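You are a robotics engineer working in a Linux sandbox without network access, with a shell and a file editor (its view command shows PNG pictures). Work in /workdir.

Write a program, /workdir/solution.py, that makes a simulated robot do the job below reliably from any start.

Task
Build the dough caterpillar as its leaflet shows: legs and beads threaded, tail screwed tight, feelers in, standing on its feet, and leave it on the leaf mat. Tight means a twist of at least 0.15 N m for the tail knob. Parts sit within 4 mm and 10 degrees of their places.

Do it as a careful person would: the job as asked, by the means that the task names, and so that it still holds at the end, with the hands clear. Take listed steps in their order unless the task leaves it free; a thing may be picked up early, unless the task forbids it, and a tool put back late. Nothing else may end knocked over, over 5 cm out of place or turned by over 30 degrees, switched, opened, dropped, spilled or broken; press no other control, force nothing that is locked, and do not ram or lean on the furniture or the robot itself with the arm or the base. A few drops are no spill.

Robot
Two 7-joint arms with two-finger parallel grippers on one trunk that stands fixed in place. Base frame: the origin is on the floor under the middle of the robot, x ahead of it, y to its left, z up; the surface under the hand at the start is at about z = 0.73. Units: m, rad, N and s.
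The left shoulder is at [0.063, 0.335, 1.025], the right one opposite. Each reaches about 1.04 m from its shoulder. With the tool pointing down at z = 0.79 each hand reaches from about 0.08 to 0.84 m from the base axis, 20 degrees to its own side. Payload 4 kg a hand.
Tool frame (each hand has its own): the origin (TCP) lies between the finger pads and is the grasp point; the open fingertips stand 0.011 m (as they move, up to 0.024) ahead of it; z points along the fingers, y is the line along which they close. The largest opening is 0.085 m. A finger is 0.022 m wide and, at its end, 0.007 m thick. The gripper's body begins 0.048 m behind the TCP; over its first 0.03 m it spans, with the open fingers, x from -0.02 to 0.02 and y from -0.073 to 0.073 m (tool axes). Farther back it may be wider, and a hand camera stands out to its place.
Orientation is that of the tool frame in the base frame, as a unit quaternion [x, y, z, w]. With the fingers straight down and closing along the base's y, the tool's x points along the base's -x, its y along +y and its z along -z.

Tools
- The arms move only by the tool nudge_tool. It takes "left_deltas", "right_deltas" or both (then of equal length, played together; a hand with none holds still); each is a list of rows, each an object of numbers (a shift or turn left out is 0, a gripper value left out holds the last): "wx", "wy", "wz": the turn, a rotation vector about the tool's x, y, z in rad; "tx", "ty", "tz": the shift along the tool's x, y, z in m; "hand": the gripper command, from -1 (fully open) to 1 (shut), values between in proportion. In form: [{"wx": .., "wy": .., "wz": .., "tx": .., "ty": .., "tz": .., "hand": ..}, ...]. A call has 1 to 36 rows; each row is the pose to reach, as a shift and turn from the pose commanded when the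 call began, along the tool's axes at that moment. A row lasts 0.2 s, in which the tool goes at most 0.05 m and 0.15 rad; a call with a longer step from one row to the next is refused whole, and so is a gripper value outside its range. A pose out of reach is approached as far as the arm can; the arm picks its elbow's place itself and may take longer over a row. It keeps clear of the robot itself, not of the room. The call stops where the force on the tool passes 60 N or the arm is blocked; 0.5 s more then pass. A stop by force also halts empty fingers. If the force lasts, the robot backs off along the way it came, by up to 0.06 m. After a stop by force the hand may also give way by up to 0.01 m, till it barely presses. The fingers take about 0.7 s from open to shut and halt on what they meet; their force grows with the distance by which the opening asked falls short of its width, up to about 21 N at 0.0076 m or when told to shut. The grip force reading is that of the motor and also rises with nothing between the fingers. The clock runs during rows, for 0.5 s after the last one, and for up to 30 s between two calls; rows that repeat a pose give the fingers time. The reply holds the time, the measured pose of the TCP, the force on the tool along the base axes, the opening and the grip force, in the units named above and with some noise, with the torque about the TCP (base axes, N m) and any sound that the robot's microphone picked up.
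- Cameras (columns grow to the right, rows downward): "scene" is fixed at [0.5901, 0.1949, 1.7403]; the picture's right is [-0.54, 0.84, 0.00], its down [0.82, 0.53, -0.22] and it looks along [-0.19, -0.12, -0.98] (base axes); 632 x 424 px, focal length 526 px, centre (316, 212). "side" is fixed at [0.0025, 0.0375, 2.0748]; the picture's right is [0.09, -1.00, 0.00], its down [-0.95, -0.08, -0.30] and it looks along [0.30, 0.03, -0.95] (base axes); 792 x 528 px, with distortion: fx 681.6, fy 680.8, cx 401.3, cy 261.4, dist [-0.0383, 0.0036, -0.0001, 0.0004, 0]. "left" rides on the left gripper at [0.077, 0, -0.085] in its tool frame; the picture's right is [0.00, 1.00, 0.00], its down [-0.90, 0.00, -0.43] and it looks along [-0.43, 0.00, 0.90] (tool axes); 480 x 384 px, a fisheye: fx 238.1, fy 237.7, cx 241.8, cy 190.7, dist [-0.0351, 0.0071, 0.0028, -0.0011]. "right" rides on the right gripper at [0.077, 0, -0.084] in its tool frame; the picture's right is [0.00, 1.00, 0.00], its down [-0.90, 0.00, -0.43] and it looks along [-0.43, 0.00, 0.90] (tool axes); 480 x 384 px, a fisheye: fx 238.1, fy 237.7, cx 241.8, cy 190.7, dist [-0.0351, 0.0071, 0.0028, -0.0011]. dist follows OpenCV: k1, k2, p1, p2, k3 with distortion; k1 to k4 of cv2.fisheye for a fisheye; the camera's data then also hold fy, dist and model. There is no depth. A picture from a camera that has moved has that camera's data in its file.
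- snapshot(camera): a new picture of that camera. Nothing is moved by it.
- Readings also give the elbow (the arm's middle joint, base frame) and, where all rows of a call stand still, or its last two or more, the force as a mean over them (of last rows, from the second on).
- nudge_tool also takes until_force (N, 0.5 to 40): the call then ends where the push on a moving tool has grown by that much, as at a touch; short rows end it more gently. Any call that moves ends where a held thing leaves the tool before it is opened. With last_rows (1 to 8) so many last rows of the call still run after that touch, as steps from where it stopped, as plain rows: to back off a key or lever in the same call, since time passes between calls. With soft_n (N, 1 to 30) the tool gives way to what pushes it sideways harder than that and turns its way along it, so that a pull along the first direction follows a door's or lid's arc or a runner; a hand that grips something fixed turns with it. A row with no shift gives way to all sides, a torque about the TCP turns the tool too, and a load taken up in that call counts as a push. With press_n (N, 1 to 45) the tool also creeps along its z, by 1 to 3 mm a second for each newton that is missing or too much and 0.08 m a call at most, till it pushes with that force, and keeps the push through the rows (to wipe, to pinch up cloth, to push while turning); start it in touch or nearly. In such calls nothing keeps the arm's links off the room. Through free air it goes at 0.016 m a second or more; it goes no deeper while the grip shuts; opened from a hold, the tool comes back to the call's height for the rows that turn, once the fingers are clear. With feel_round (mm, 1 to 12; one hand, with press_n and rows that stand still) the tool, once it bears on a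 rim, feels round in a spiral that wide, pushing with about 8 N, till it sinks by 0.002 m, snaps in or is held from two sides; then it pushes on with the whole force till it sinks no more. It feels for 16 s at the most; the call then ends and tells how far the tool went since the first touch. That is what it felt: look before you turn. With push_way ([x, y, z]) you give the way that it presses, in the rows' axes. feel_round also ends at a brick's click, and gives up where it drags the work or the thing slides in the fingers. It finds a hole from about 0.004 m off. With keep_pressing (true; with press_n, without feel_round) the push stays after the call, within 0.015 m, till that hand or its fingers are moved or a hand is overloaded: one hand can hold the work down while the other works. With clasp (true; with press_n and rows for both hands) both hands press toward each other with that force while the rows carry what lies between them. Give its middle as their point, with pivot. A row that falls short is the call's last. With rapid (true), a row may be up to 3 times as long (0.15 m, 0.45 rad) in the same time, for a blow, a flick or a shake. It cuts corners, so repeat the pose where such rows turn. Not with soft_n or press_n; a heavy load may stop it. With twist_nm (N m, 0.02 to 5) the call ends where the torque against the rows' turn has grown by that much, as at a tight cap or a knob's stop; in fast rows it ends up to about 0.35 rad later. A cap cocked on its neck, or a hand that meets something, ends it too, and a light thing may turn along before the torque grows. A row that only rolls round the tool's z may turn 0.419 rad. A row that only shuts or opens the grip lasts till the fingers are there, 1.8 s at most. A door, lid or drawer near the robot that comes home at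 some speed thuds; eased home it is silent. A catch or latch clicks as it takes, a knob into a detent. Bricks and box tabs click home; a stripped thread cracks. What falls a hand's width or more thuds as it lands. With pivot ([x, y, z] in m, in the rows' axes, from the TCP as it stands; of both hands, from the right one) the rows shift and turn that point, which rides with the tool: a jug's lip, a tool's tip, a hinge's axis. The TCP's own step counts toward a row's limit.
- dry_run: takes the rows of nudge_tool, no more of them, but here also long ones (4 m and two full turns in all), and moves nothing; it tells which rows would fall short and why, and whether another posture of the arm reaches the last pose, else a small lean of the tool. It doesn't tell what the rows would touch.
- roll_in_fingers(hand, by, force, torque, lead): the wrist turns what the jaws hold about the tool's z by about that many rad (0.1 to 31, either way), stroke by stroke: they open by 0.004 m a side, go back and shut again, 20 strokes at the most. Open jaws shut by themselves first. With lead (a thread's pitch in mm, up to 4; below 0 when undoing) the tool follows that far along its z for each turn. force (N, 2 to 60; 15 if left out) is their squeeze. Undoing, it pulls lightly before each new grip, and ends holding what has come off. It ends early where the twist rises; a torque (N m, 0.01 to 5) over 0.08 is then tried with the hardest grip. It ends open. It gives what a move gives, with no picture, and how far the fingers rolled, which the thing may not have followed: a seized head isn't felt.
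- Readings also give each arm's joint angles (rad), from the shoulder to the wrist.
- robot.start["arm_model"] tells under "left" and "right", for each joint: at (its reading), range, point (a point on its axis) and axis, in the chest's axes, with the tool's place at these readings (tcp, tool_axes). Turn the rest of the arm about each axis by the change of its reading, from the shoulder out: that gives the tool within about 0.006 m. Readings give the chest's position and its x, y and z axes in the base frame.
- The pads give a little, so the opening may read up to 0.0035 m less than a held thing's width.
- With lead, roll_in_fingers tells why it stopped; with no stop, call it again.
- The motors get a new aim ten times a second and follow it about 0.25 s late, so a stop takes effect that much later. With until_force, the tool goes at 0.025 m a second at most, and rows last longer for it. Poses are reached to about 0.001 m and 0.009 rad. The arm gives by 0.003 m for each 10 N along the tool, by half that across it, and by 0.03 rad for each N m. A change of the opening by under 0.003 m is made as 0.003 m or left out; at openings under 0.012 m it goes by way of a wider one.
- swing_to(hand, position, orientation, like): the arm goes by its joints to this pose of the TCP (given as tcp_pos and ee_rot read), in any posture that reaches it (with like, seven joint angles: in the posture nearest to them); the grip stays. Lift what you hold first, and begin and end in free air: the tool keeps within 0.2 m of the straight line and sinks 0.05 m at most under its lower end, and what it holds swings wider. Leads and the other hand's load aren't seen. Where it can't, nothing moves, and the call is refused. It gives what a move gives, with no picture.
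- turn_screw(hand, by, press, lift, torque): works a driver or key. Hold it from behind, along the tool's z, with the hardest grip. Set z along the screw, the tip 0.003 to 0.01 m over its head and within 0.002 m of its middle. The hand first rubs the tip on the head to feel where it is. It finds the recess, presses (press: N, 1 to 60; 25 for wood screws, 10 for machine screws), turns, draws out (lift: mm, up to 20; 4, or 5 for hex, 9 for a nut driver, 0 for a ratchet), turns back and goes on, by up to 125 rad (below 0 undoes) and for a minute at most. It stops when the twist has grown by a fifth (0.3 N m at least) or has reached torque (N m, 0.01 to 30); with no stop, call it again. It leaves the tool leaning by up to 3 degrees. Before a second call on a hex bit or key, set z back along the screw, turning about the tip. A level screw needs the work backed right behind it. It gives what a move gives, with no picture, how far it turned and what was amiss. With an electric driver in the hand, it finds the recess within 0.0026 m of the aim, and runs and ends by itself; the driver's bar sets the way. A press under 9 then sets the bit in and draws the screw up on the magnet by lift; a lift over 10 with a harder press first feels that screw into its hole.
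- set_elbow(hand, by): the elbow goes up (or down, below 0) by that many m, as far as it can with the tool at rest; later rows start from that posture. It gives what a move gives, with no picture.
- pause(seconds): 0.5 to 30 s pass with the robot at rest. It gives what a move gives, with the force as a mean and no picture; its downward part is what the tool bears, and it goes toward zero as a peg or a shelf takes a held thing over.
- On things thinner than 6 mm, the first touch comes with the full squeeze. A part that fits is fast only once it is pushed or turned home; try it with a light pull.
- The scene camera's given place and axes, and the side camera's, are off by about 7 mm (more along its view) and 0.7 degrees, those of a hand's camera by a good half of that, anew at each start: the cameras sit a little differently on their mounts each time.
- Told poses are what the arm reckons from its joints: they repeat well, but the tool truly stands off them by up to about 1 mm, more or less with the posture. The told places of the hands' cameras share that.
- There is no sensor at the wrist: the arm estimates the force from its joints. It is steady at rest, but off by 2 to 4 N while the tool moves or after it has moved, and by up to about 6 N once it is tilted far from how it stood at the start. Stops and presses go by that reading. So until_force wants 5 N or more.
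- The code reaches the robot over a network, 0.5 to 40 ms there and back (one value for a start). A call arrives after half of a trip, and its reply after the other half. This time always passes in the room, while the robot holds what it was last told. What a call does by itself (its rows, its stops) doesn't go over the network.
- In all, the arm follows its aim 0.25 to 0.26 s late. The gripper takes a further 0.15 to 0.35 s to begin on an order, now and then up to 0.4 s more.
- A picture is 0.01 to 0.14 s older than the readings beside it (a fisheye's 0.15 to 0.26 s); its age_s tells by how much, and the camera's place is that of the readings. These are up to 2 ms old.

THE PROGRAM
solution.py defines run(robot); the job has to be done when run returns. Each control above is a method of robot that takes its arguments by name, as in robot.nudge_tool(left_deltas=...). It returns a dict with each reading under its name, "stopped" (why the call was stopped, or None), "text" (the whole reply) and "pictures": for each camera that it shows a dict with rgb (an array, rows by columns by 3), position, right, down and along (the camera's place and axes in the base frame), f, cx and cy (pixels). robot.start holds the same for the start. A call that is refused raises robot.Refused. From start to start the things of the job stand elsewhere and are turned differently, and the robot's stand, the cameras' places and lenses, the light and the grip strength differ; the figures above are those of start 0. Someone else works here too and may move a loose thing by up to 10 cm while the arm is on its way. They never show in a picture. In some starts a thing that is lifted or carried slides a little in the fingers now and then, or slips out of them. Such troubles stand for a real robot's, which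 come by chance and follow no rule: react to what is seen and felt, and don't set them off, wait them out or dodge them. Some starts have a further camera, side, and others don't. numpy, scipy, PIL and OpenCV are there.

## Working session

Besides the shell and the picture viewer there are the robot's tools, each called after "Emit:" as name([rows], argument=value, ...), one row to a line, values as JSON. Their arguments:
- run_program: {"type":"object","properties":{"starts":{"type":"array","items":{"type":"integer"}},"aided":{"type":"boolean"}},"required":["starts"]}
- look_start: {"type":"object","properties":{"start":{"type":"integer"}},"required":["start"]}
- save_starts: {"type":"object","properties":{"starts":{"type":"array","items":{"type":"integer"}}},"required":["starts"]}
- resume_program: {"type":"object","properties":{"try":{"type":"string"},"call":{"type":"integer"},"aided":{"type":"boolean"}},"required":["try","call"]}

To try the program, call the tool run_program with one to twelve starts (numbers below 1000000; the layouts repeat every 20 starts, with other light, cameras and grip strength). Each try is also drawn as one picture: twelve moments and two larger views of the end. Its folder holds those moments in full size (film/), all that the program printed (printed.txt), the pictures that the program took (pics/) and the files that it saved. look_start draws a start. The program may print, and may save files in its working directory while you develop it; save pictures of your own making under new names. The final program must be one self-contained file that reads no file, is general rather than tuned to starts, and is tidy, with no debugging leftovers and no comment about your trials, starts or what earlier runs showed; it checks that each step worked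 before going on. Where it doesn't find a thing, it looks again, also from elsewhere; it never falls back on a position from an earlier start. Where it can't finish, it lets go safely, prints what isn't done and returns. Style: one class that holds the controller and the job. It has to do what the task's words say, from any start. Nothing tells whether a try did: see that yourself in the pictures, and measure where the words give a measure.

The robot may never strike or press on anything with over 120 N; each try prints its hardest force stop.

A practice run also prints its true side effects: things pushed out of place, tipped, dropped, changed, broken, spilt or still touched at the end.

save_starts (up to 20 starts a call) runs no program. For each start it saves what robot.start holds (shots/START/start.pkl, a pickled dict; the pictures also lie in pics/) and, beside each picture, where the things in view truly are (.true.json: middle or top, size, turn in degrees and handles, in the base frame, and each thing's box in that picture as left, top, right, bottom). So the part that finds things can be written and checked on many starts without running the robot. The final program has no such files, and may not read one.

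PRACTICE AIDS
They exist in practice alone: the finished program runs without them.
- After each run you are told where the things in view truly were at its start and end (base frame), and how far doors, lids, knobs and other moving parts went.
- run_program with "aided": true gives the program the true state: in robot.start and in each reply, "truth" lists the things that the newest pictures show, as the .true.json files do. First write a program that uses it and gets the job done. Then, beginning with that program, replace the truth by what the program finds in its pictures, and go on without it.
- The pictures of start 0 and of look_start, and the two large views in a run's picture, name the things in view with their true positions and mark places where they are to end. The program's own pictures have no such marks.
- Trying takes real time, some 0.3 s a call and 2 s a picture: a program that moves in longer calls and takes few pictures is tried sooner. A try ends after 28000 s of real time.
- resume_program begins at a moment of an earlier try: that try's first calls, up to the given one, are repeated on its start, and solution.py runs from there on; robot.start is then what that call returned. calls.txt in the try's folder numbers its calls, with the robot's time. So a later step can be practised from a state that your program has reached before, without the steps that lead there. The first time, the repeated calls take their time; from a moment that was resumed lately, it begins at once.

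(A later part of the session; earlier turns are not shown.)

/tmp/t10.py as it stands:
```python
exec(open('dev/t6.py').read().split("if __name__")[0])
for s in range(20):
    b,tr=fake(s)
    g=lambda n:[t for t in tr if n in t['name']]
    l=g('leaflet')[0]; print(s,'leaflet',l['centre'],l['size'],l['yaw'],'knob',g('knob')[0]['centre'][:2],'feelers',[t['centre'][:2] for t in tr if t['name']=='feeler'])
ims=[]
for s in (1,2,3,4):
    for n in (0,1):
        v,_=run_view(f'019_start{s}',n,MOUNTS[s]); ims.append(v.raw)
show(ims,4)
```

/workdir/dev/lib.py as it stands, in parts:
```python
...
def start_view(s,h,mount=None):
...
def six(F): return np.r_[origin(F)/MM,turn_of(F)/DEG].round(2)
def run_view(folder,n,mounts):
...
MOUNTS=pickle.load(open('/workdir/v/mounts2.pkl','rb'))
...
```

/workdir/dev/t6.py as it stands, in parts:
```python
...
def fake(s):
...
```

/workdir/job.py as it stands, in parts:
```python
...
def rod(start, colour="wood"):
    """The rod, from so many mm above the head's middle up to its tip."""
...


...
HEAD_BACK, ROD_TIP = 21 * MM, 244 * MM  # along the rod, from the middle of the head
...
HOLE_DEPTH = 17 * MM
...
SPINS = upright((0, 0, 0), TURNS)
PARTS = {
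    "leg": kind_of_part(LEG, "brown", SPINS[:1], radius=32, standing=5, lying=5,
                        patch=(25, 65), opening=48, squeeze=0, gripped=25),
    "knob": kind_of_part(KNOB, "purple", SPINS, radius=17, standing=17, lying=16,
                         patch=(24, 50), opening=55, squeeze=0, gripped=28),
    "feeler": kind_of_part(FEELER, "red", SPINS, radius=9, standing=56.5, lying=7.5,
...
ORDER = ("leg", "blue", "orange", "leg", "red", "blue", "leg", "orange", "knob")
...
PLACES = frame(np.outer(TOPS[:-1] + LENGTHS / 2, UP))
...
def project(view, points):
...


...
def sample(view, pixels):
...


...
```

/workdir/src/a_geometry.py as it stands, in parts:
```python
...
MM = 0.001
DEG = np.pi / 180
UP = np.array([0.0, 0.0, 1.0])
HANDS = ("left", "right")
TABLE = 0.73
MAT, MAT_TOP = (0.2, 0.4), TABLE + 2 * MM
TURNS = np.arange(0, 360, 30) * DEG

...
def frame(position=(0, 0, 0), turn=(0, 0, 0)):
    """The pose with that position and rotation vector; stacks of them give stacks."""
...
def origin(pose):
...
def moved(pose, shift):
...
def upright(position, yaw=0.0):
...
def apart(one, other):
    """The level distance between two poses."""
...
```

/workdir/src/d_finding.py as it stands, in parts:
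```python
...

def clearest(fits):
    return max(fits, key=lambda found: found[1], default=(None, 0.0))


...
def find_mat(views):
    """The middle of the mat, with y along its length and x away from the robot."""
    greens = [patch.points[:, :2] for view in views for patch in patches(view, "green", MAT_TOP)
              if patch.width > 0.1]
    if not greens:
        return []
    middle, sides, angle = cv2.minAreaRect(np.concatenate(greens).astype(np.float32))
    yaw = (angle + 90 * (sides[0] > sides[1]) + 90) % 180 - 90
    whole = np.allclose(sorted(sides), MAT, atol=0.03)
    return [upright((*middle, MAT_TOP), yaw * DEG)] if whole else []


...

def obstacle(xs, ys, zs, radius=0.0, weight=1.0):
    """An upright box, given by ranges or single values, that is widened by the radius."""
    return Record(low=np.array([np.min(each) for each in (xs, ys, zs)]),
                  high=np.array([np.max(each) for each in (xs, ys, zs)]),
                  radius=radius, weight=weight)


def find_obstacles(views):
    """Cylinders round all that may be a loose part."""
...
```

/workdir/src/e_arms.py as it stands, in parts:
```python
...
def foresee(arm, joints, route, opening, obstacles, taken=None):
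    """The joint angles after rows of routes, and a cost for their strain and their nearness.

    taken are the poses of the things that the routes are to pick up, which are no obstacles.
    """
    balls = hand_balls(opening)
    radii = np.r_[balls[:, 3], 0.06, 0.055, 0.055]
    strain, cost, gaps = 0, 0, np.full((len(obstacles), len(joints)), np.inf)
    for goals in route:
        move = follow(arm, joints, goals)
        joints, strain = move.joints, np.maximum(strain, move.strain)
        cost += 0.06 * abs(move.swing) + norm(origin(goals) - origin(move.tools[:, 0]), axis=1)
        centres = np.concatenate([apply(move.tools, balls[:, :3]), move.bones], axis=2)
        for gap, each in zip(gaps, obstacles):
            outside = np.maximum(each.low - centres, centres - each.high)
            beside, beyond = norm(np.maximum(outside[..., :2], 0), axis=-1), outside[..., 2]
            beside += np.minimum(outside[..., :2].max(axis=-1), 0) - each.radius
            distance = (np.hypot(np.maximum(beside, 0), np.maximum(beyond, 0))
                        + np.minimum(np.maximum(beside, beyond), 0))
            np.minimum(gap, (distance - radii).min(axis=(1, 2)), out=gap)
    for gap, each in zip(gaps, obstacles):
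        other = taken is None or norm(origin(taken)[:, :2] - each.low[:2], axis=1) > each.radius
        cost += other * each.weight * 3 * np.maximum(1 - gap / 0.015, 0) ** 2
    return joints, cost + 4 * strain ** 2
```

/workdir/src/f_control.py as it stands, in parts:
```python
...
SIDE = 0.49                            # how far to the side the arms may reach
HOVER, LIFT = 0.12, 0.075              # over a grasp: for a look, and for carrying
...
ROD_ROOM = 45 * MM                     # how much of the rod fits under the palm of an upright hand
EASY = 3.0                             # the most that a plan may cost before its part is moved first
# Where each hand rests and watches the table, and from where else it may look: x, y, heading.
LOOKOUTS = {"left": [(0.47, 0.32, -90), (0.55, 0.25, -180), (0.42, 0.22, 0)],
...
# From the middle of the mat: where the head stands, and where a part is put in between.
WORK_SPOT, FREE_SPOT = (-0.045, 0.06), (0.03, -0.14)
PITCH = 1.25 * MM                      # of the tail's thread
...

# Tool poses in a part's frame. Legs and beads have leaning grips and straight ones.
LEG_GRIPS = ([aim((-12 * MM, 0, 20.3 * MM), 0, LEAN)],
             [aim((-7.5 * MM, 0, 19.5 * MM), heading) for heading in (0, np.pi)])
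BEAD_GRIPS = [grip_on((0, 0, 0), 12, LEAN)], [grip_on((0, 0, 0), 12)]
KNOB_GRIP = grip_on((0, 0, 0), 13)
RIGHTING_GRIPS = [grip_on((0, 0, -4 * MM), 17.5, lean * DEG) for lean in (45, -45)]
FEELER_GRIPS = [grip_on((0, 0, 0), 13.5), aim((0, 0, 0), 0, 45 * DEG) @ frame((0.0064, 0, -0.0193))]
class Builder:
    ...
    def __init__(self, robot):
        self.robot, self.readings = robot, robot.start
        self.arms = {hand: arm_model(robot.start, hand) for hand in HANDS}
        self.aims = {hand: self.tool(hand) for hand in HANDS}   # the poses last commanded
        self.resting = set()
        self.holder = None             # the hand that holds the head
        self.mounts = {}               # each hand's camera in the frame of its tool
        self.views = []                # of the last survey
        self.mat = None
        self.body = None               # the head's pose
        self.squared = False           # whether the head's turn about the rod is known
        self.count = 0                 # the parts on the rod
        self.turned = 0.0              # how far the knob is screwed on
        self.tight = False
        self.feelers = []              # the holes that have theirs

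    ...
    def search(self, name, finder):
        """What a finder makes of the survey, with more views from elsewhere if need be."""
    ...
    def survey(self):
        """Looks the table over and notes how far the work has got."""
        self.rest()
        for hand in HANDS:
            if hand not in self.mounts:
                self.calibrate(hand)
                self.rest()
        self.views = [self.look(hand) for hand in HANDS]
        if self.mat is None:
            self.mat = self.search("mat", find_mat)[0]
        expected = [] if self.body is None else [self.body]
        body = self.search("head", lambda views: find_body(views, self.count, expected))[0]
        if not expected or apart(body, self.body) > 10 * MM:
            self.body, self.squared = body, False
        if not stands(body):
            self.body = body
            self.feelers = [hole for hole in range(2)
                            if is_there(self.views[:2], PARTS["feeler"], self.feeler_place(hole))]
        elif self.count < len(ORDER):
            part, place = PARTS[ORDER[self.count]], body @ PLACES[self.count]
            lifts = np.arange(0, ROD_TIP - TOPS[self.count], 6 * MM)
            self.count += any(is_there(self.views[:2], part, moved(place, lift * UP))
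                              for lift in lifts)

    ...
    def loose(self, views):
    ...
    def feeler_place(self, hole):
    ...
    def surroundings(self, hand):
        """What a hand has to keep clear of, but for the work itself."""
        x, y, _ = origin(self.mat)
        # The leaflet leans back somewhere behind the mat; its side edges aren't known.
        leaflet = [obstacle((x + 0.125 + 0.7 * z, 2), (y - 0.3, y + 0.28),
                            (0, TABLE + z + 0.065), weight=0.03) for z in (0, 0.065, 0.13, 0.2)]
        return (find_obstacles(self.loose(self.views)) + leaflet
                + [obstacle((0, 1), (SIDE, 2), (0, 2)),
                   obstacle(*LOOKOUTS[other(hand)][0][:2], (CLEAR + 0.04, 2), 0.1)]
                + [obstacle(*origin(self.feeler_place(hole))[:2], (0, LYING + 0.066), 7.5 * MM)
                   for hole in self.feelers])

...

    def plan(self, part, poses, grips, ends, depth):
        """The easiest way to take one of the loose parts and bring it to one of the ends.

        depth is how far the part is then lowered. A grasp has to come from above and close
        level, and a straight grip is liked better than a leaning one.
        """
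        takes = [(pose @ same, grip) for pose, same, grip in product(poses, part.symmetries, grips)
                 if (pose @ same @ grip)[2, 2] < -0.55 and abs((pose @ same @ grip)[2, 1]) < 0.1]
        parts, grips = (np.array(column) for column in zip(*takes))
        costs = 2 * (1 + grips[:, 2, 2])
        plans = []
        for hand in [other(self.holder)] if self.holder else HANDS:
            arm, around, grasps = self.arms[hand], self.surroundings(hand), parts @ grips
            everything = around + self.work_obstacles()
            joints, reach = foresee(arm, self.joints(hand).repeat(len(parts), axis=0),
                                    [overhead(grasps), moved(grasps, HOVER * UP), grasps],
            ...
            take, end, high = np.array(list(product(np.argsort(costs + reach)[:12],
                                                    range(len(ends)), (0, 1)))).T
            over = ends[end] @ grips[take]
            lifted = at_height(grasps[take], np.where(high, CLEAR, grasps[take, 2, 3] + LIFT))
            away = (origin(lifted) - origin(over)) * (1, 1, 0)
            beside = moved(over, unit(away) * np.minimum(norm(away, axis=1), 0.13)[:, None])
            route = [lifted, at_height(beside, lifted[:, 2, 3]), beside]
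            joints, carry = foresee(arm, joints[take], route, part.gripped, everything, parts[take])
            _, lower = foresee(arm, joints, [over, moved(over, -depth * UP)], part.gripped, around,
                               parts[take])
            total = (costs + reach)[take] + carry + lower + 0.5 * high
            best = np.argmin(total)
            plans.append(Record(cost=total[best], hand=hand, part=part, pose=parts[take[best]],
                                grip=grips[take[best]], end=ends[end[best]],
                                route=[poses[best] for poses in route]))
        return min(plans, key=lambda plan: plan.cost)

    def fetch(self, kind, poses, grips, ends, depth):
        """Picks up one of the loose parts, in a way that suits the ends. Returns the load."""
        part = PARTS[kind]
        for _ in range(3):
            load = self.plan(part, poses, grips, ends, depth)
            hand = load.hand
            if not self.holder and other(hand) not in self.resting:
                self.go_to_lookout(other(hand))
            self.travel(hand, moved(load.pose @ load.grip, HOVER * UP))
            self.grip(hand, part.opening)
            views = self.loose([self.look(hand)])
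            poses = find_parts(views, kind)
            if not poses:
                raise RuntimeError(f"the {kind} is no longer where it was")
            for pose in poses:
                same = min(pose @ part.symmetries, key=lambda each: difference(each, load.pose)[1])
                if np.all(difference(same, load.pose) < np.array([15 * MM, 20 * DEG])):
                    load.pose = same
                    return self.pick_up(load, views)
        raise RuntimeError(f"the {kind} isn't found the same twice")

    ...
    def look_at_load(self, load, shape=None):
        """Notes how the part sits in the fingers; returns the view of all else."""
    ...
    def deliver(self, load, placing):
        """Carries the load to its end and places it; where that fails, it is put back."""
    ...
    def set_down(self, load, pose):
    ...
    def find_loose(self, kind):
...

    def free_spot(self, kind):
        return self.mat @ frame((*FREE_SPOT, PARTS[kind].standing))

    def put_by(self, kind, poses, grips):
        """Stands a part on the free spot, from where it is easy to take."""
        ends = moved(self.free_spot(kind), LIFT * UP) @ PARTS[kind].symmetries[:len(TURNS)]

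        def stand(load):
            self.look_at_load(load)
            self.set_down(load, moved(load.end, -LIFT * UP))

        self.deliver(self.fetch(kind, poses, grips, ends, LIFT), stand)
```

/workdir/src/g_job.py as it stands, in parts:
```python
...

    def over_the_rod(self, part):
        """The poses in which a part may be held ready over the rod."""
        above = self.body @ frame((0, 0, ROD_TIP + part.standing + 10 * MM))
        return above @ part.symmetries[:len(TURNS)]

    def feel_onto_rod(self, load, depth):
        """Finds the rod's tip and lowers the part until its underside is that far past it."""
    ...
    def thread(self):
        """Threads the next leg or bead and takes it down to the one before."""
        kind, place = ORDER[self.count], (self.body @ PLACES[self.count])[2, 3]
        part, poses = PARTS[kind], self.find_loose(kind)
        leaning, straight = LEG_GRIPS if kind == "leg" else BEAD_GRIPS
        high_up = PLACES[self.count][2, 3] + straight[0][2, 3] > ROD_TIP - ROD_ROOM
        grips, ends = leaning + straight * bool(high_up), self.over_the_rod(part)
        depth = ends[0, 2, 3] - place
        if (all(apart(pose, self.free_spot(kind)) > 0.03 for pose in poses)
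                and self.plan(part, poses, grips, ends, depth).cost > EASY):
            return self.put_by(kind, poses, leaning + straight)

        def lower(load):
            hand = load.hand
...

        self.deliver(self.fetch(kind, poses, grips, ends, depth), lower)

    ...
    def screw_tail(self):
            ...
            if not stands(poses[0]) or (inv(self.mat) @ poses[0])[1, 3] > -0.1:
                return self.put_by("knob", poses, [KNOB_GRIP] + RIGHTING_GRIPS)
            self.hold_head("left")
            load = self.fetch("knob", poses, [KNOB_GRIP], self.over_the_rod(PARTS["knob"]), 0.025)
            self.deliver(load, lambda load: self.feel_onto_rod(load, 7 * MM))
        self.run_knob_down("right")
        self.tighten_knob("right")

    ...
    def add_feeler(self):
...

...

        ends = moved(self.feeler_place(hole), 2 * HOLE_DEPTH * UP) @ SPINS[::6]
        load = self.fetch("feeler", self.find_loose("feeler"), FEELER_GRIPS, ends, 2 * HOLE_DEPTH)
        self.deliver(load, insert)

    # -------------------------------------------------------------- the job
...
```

View /workdir/v/a.png

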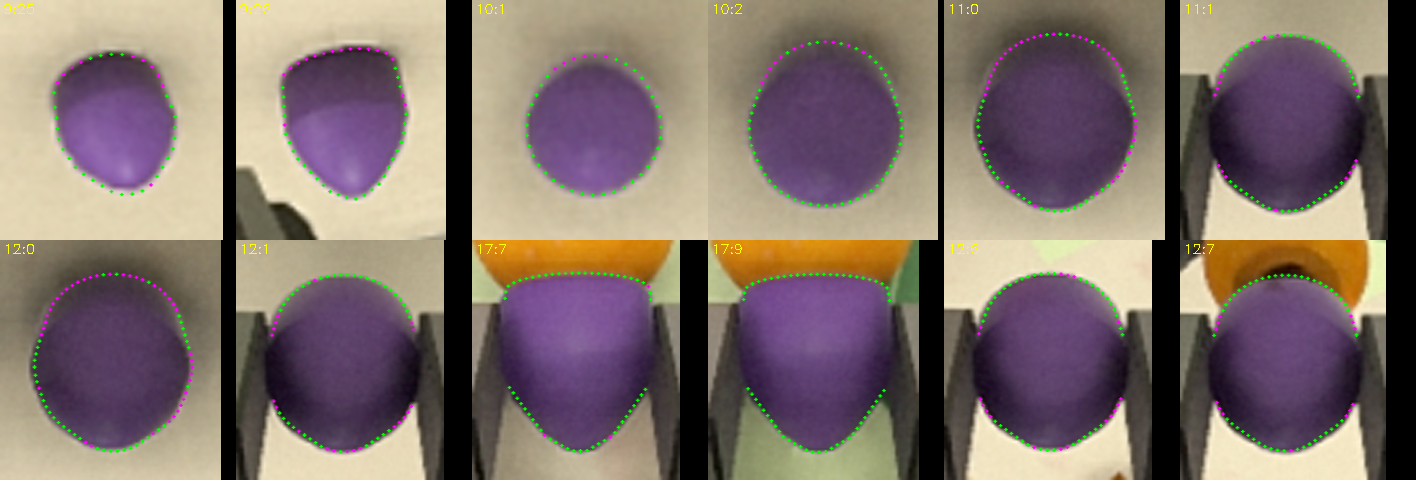

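```bash
cd /workdir && sed -i "s/l=g('leaflet')\[0\]; print(s,'leaflet',l\['centre'\],l\['size'\],l\['yaw'\],/l=(g('leaflet') or [dict(centre=0,size=0,yaw=0)])[0]; print(s,'leaflet',l['centre'],l['size'],l['yaw'],/" /tmp/t10.py && python3 /tmp/t10.py
```

```text
0 leaflet [0.756, 0.077, 0.863] [0.42, 0.193, 0.265] -89.0 knob [0.619, -0.203] feelers [[0.559, 0.361], [0.571, 0.314]]
1 leaflet 0 0 0 knob [0.605, -0.236] feelers [[0.624, 0.357], [0.638, 0.312]]
2 leaflet 0 0 0 knob [0.632, -0.224] feelers [[0.584, 0.366], [0.557, 0.326]]
3 leaflet [0.754, 0.058, 0.863] [0.42, 0.193, 0.265] -90.0 knob [0.595, -0.222] feelers [[0.595, 0.376], [0.571, 0.334]]
4 leaflet [0.757, -0.057, 0.863] [0.42, 0.193, 0.265] -94.0 knob [0.569, -0.213] feelers [[0.624, 0.34], [0.622, 0.292]]
5 leaflet [0.768, -0.026, 0.863] [0.42, 0.193, 0.265] -90.0 knob [0.595, -0.234] feelers [[0.599, 0.34], [0.599, 0.292]]
6 leaflet 0 0 0 knob [0.557, -0.234] feelers [[0.566, 0.348], [0.556, 0.301]]
7 leaflet 0 0 0 knob [0.589, -0.235] feelers [[0.529, 0.36], [0.557, 0.321]]
8 leaflet [0.757, 0.093, 0.863] [0.42, 0.193, 0.265] -88.0 knob [0.641, -0.242] feelers [[0.559, 0.349], [0.557, 0.301]]
9 leaflet [0.762, 0.067, 0.863] [0.42, 0.193, 0.265] -90.0 knob [0.639, -0.238] feelers [[0.575, 0.332], [0.554, 0.289]]
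10 leaflet [0.767, 0.07, 0.863] [0.42, 0.193, 0.265] -89.0 knob [0.573, -0.211] feelers [[0.536, 0.383], [0.526, 0.336]]
11 leaflet [0.767, -0.067, 0.863] [0.42, 0.193, 0.265] -88.0 knob [0.579, -0.233] feelers [[0.572, 0.332], [0.595, 0.29]]
12 leaflet [0.761, 0.029, 0.863] [0.42, 0.193, 0.265] -88.0 knob [0.529, -0.239] feelers [[0.563, 0.334], [0.569, 0.286]]
13 leaflet 0 0 0 knob [0.595, -0.205] feelers [[0.618, 0.331], [0.608, 0.284]]
14 leaflet [0.756, 0.09, 0.863] [0.42, 0.193, 0.265] -90.0 knob [0.658, -0.213] feelers [[0.593, 0.334], [0.576, 0.289]]
15 leaflet [0.754, 0.096, 0.863] [0.42, 0.193, 0.265] -89.0 knob [0.614, -0.201] feelers [[0.545, 0.356], [0.543, 0.308]]
16 leaflet [0.754, 0.001, 0.863] [0.42, 0.193, 0.265] -92.0 knob [0.534, -0.221] feelers [[0.544, 0.356], [0.528, 0.311]]
17 leaflet [0.755, 0.056, 0.863] [0.42, 0.193, 0.265] -91.0 knob [0.693, -0.203] feelers [[0.556, 0.343], [0.527, 0.305]]
18 leaflet 0 0 0 knob [0.645, -0.206] feelers [[0.537, 0.382], [0.548, 0.335]]
19 leaflet [0.749, 0.007, 0.863] [0.42, 0.193, 0.265] -90.0 knob [0.58, -0.224] feelers [[0.727, 0.312], [0.702, 0.271]]
```

View /workdir/v/a.png

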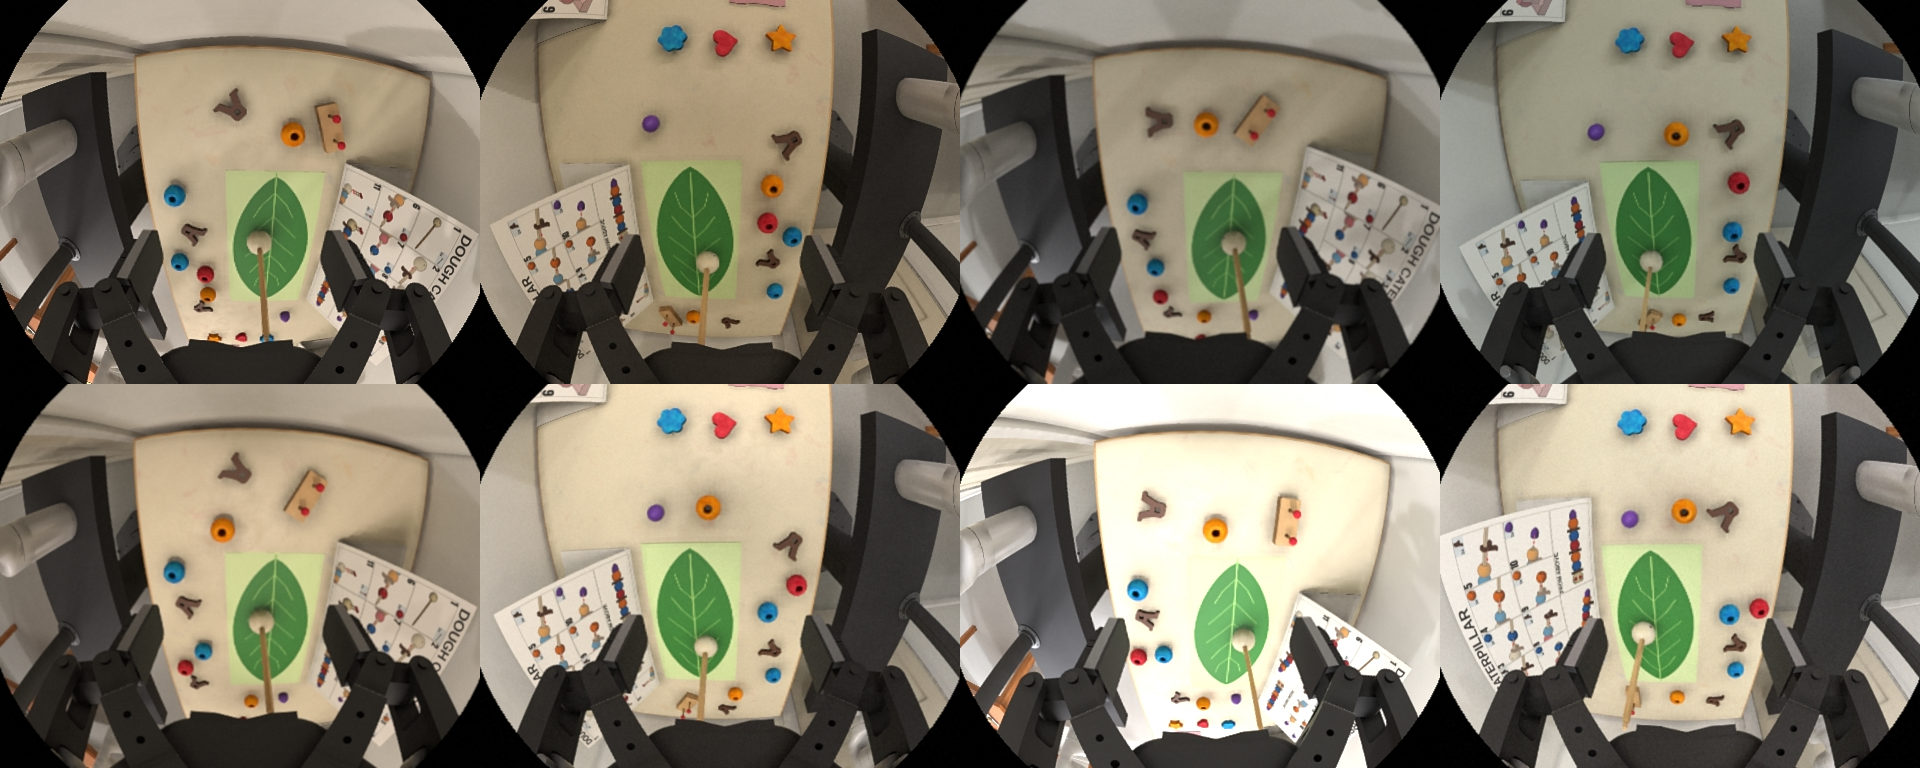

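```bash
cd /workdir && python3 - <<'EOF'
def edit(p,*pairs):
    s=open(p).read()
    for a,b in pairs:
        assert s.count(a)==1,(s.count(a),a)
        s=s.replace(a,b)
    open(p,'w').write(s)
open('/workdir/dev/ed.py','w').write('''def edit(p,*pairs):
    p='/workdir/src/'+p if '/' not in p else p
    s=open(p).read()
    for a,b in pairs:
        assert s.count(a)==1,(s.count(a),a)
        s=s.replace(a,b)
    open(p,'w').write(s)
''')
edit('src/d_finding.py',
('''    middle, sides, angle = cv2.minAreaRect(np.concatenate(greens).astype(np.float32))
    yaw = (angle + 90 * (sides[0] > sides[1]) + 90) % 180 - 90
    whole = np.allclose(sorted(sides), MAT, atol=0.03)
    return [upright((*middle, MAT_TOP), yaw * DEG)] if whole else []
''','''    hull = cv2.convexHull(np.concatenate(greens).astype(np.float32))
    shape = Record(**cv2.moments(hull))
    mat = upright((shape.m10 / shape.m00, shape.m01 / shape.m00, MAT_TOP),
                  np.arctan2(-2 * shape.mu11, shape.mu02 - shape.mu20) / 2)
    # In a glaring picture only the leaf shows, which is a little smaller than the mat.
    sides = np.ptp(hull[:, 0] @ mat[:2, :2], axis=0)
    return [mat] if np.allclose(sides, np.subtract(MAT, 0.015), atol=0.045) else []


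def find_leaflet(views, mat):
    """The leaflet as an obstacle: its print is the busiest stretch of the slope behind the mat."""
    foot, step = mat[0, 3] + MAT[0] / 2 + 0.025, 2 * MM
    ys, heights = np.meshgrid(np.arange(-0.4, 0.45, step), np.arange(0.02, 0.2, step))
    grid = np.stack([foot + LEAFLET_SLOPE * heights, ys, TABLE + heights], axis=-1)
    busy = sum((abs(np.gradient(sample(view, project(view, grid)).sum(axis=2), axis=0)) > 0.08)
               .sum(axis=0) for view in views)
    middle = ys[0, np.argmax(np.convolve(busy, np.ones(int((LEAFLET_WIDTH - 0.02) / step)), "same"))]
    return obstacle((foot - 0.015, 2), middle + np.array([-0.5, 0.5]) * (LEAFLET_WIDTH + 0.02),
                    (0, TABLE + LEAFLET_HEIGHT), slope=LEAFLET_SLOPE)
'''),
('''def obstacle(xs, ys, zs, radius=0.0, weight=1.0):
    """An upright box, given by ranges or single values, that is widened by the radius."""
    return Record(low=np.array([np.min(each) for each in (xs, ys, zs)]),
                  high=np.array([np.max(each) for each in (xs, ys, zs)]),
                  radius=radius, weight=weight)


''',''),
('''def clearest(fits):''','''def obstacle(xs, ys, zs, radius=0.0, slope=0.0):
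    """A box, given by ranges or single values, that is widened by the radius and may lean back."""
    return Record(low=np.array([np.min(each) for each in (xs, ys, zs)]),
                  high=np.array([np.max(each) for each in (xs, ys, zs)]),
                  radius=radius, slope=slope)


def clearest(fits):'''))
edit('src/a_geometry.py',('''TURNS = np''','''LEAFLET_WIDTH, LEAFLET_HEIGHT, LEAFLET_SLOPE = 0.42, 0.265, 0.72
TURNS = np'''))
edit('src/e_arms.py',('''            outside = np.maximum(each.low - centres, centres - each.high)
''','''            sheared = centres - (centres[..., 2:] - TABLE) * (each.slope, 0, 0)
            outside = np.maximum(each.low - sheared, sheared - each.high)
'''),('other * each.weight * 3 *','other * 3 *'))
edit('src/f_control.py',
('''        x, y, _ = origin(self.mat)
        # The leaflet leans back somewhere behind the mat; its side edges aren't known.
        leaflet = [obstacle((x + 0.125 + 0.7 * z, 2), (y - 0.3, y + 0.28),
                            (0, TABLE + z + 0.065), weight=0.03) for z in (0, 0.065, 0.13, 0.2)]
        return (find_obstacles(self.loose(self.views)) + leaflet
                + [obstacle((0, 1), (SIDE, 2), (0, 2)),
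''','''        return (find_obstacles(self.loose(self.views))
                + [self.leaflet, obstacle((0, 1), (SIDE, 2), (0, 2)),
'''),
('''        self.mat = None
''','''        self.mat = self.leaflet = None
'''),
('''            self.mat = self.search("mat", find_mat)[0]
''','''            self.mat = self.search("mat", find_mat)[0]
            self.leaflet = find_leaflet(self.views[:2], self.mat)
'''),
('''EASY = 3.0                             # the most that a plan may cost before its part is moved first
''','''DETOUR = 2.0                           # what it costs a plan to take its part up a second time
'''),
('(0.03, -0.14)','(0.055, -0.14)'),
('''    def plan(self, part, poses, grips, ends, depth):
        """The easiest way to take one of the loose parts and bring it to one of the ends.

        depth is how far the part is then lowered. A grasp has to come from above and close
        level, and a straight grip is liked better than a leaning one.
        """
        takes = [(pose @ same, grip) for pose, same, grip in product(poses, part.symmetries, grips)
''','''    def plan(self, errand, poses):
        """The easiest way to run an errand with one of the loose parts at those poses.

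        A grasp has to come from above and close level, and a straight grip is liked better
        than a leaning one.
        """
        part, ends = PARTS[errand.kind], errand.ends
        takes = [(pose @ same, grip)
                 for pose, same, grip in product(poses, part.symmetries, errand.grips)
'''),
('''            _, lower = foresee(arm, joints, [over, moved(over, -depth * UP)], part.gripped, around,
                               parts[take])
''','''            _, lower = foresee(arm, joints, [over, moved(over, -errand.depth * UP)], part.gripped,
                               around, parts[take])
'''),
('''    def fetch(self, kind, poses, grips, ends, depth):
        """Picks up one of the loose parts, in a way that suits the ends. Returns the load."""
        part = PARTS[kind]
        for _ in range(3):
            load = self.plan(part, poses, grips, ends, depth)
''','''    def fetch(self, errand, poses):
        """Picks up one of the loose parts, in a way that suits the errand. Returns the load."""
        kind, part = errand.kind, PARTS[errand.kind]
        for _ in range(3):
            load = self.plan(errand, poses)
'''),
('''    def free_spot(self, kind):
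        return self.mat @ frame((*FREE_SPOT, PARTS[kind].standing))

    def put_by(self, kind, poses, grips):
        """Stands a part on the free spot, from where it is easy to take."""
        ends = moved(self.free_spot(kind), LIFT * UP) @ PARTS[kind].symmetries[:len(TURNS)]

        def stand(load):
            self.look_at_load(load)
            self.set_down(load, moved(load.end, -LIFT * UP))

        self.deliver(self.fetch(kind, poses, grips, ends, LIFT), stand)
''','''    def to_free_spot(self, kind, grips):
        """The errand that stands a part where it is easy to take."""
        spot = self.mat @ frame((*FREE_SPOT, PARTS[kind].standing + LIFT))
        return errand_to(spot, LIFT, kind, grips)

    def spot_is_free(self):
        spot = origin(self.mat @ frame((*FREE_SPOT, 0)))[:2]
        return all(norm(each.low[:2] - spot) > each.radius + 0.04
                   for each in find_obstacles(self.loose(self.views)))

    def put_by(self, errand, poses):
        def stand(load):
            self.look_at_load(load)
            self.set_down(load, moved(load.end, -errand.depth * UP))

        self.deliver(self.fetch(errand, poses), stand)
'''),
('''# Tool poses in a part's frame.''','''def errand_to(end, depth, kind, grips):
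    """To take a kind of part by one of the grips, bring it to the end and lower it so far."""
    return Record(kind=kind, grips=grips, depth=depth,
                  ends=end @ PARTS[kind].symmetries[:len(TURNS)])


# Tool poses in a part's frame.'''))
edit('src/g_job.py',
('''    def over_the_rod(self, part):
        """The poses in which a part may be held ready over the rod."""
        above = self.body @ frame((0, 0, ROD_TIP + part.standing + 10 * MM))
        return above @ part.symmetries[:len(TURNS)]
''','''    def to_rod(self, grips):
        """The errand that brings the next part onto the rod."""
        kind = ORDER[self.count]
        height = ROD_TIP + PARTS[kind].standing + 10 * MM
        depth = height - PLACES[self.count, 2, 3]
        return errand_to(self.body @ frame(height * UP), depth, kind, grips)
'''),
('''        part, poses = PARTS[kind], self.find_loose(kind)
        leaning, straight = LEG_GRIPS if kind == "leg" else BEAD_GRIPS
        high_up = PLACES[self.count][2, 3] + straight[0][2, 3] > ROD_TIP - ROD_ROOM
        grips, ends = leaning + straight * bool(high_up), self.over_the_rod(part)
        depth = ends[0, 2, 3] - place
        if (all(apart(pose, self.free_spot(kind)) > 0.03 for pose in poses)
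                and self.plan(part, poses, grips, ends, depth).cost > EASY):
            return self.put_by(kind, poses, leaning + straight)
''','''        leaning, straight = LEG_GRIPS if kind == "leg" else BEAD_GRIPS
        high_up = (PLACES[self.count] @ straight[0])[2, 3] > ROD_TIP - ROD_ROOM
        direct = self.to_rod(leaning + straight if high_up else leaning)
        aside, poses = self.to_free_spot(kind, leaning + straight), self.find_loose(kind)
        if (self.spot_is_free()
                and self.plan(aside, poses).cost + DETOUR < self.plan(direct, poses).cost):
            return self.put_by(aside, poses)
'''),
('self.deliver(self.fetch(kind, poses, grips, ends, depth), lower)','self.deliver(self.fetch(direct, poses), lower)'),
('''self.put_by("knob", poses, [KNOB_GRIP] + RIGHTING_GRIPS)''','''self.put_by(self.to_free_spot("knob", [KNOB_GRIP] + RIGHTING_GRIPS), poses)'''),
('''            load = self.fetch("knob", poses, [KNOB_GRIP], self.over_the_rod(PARTS["knob"]), 0.025)
            self.deliver(load, lambda load: self.feel_onto_rod(load, 7 * MM))
''','''            self.deliver(self.fetch(self.to_rod([KNOB_GRIP]), poses),
                         lambda load: self.feel_onto_rod(load, 7 * MM))
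'''),
('''        ends = moved(self.feeler_place(hole), 2 * HOLE_DEPTH * UP) @ SPINS[::6]
        load = self.fetch("feeler", self.find_loose("feeler"), FEELER_GRIPS, ends, 2 * HOLE_DEPTH)
        self.deliver(load, insert)
''','''        errand = errand_to(moved(self.feeler_place(hole), 2 * HOLE_DEPTH * UP), 2 * HOLE_DEPTH,
                           "feeler", FEELER_GRIPS)
        errand.ends = errand.ends[::len(TURNS) // 2]   # the fingers close along the body
        self.deliver(self.fetch(errand, self.find_loose("feeler")), insert)
'''))
EOF
cat > /tmp/t11.py <<'EOF'
exec(open('dev/t6.py').read().split("if __name__")[0])
for s in (1,2,3,4):
    vs=[run_view(f'019_start{s}',n,MOUNTS[s])[0] for n in (0,1)]
    m=find_mat(vs); print(s,[six(x) for x in m],[[six(x) for x in find_mat([v])] for v in vs])
    l=find_leaflet(vs,m[0]); print('   leaflet',(l.low[1]+l.high[1])/2,[t['centre'] for t in fake(s)[1] if 'leaflet' in t['name']])
for s in range(20):
    vs=[start_view(s,h,MOUNTS[s][h])[0] for h in HANDS]; m=find_mat(vs); print(s,[six(x)[[0,1,5]] for x in m],end=' ')
    if m: l=find_leaflet(vs,m[0]); print('   leaflet',round((l.low[1]+l.high[1])/2,3),[t['centre'][1] for t in fake(s)[1] if 'leaflet' in t['name']])
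EOF
python3 /tmp/t11.py
```

```text
1 [array([534.51,  40.87, 732.  ,   0.  ,   0.  ,  -0.02])] [[array([535.65,  41.59, 732.  ,   0.  ,   0.  ,  -0.07])], [array([534.24,  39.94, 732.  ,   0.  ,   0.  ,   0.03])]]
   leaflet 0.052000000000000365 []
2 [array([535.21,  40.16, 732.  ,   0.  ,   0.  ,   0.08])] [[array([535.18,  40.28, 732.  ,   0.  ,   0.  ,   0.15])], [array([535.57,  39.97, 732.  ,   0.  ,   0.  ,   0.02])]]
   leaflet 0.0900000000000004 []
3 [array([534.41,  38.69, 732.  ,   0.  ,   0.  ,   0.06])] [[array([534.37,  38.65, 732.  ,   0.  ,   0.  ,   0.1 ])], [array([535.29,  39.06, 732.  ,   0.  ,   0.  ,   0.03])]]
   leaflet 0.052000000000000365 [[0.754, 0.058, 0.863]]
4 [array([535.9 ,  39.75, 732.  ,   0.  ,   0.  ,   0.16])] [[array([535.34,  40.69, 732.  ,   0.  ,   0.  ,  -0.11])], [array([535.9 ,  39.75, 732.  ,   0.  ,   0.  ,   0.16])]]
   leaflet -0.0559999999999997 [[0.757, -0.057, 0.863]]
0 [array([535.  ,  38.85,   0.61])]    leaflet 0.07 [0.077]
1 [array([534.43,  40.1 ,   0.71])]    leaflet 0.046 []
2 [array([535.76,  38.93,   0.06])]    leaflet 0.054 []
3 [array([534.94,  40.11,   0.4 ])]    leaflet 0.0 [0.058]
4 [array([534.59,  42.09,   0.03])]    leaflet -0.08 [-0.057]
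5 [array([532.88,  40.65,  -0.05])]    leaflet -0.044 [-0.026]
6 [array([532.89,  41.31,   0.29])]    leaflet 0.026 []
7 [array([535.7 ,  38.62,  -0.01])]    leaflet 0.032 []
8 [array([534.3 ,  40.38,  -0.1 ])]    leaflet 0.092 [0.093]
9 [array([534.99,  38.98,  -0.09])]    leaflet 0.064 [0.067]
10 [array([534.04,  42.07,   0.24])]    leaflet 0.074 [0.07]
11 [array([534.1 ,  40.45,   0.16])]    leaflet -0.056 [-0.067]
12 [array([534.17,  40.65,   0.28])]    leaflet 0.028 [0.029]
13 [array([535.69,  39.86,   0.33])]    leaflet 0.016 []
14 [array([535.11,  40.37,   0.19])]    leaflet 0.086 [0.09]
15 [array([534.6 ,  40.92,   0.09])]    leaflet 0.09 [0.096]
16 [array([535.09,  38.14,   1.14])]    leaflet -0.028 [0.001]
17 [array([532.37,  38.56,   2.12])]    leaflet -0.038 [0.056]
18 [array([535.01,  38.64,   0.87])]    leaflet 0.158 []
19 [array([536.32,  38.08,   0.46])]    leaflet -0.024 [0.007]
```

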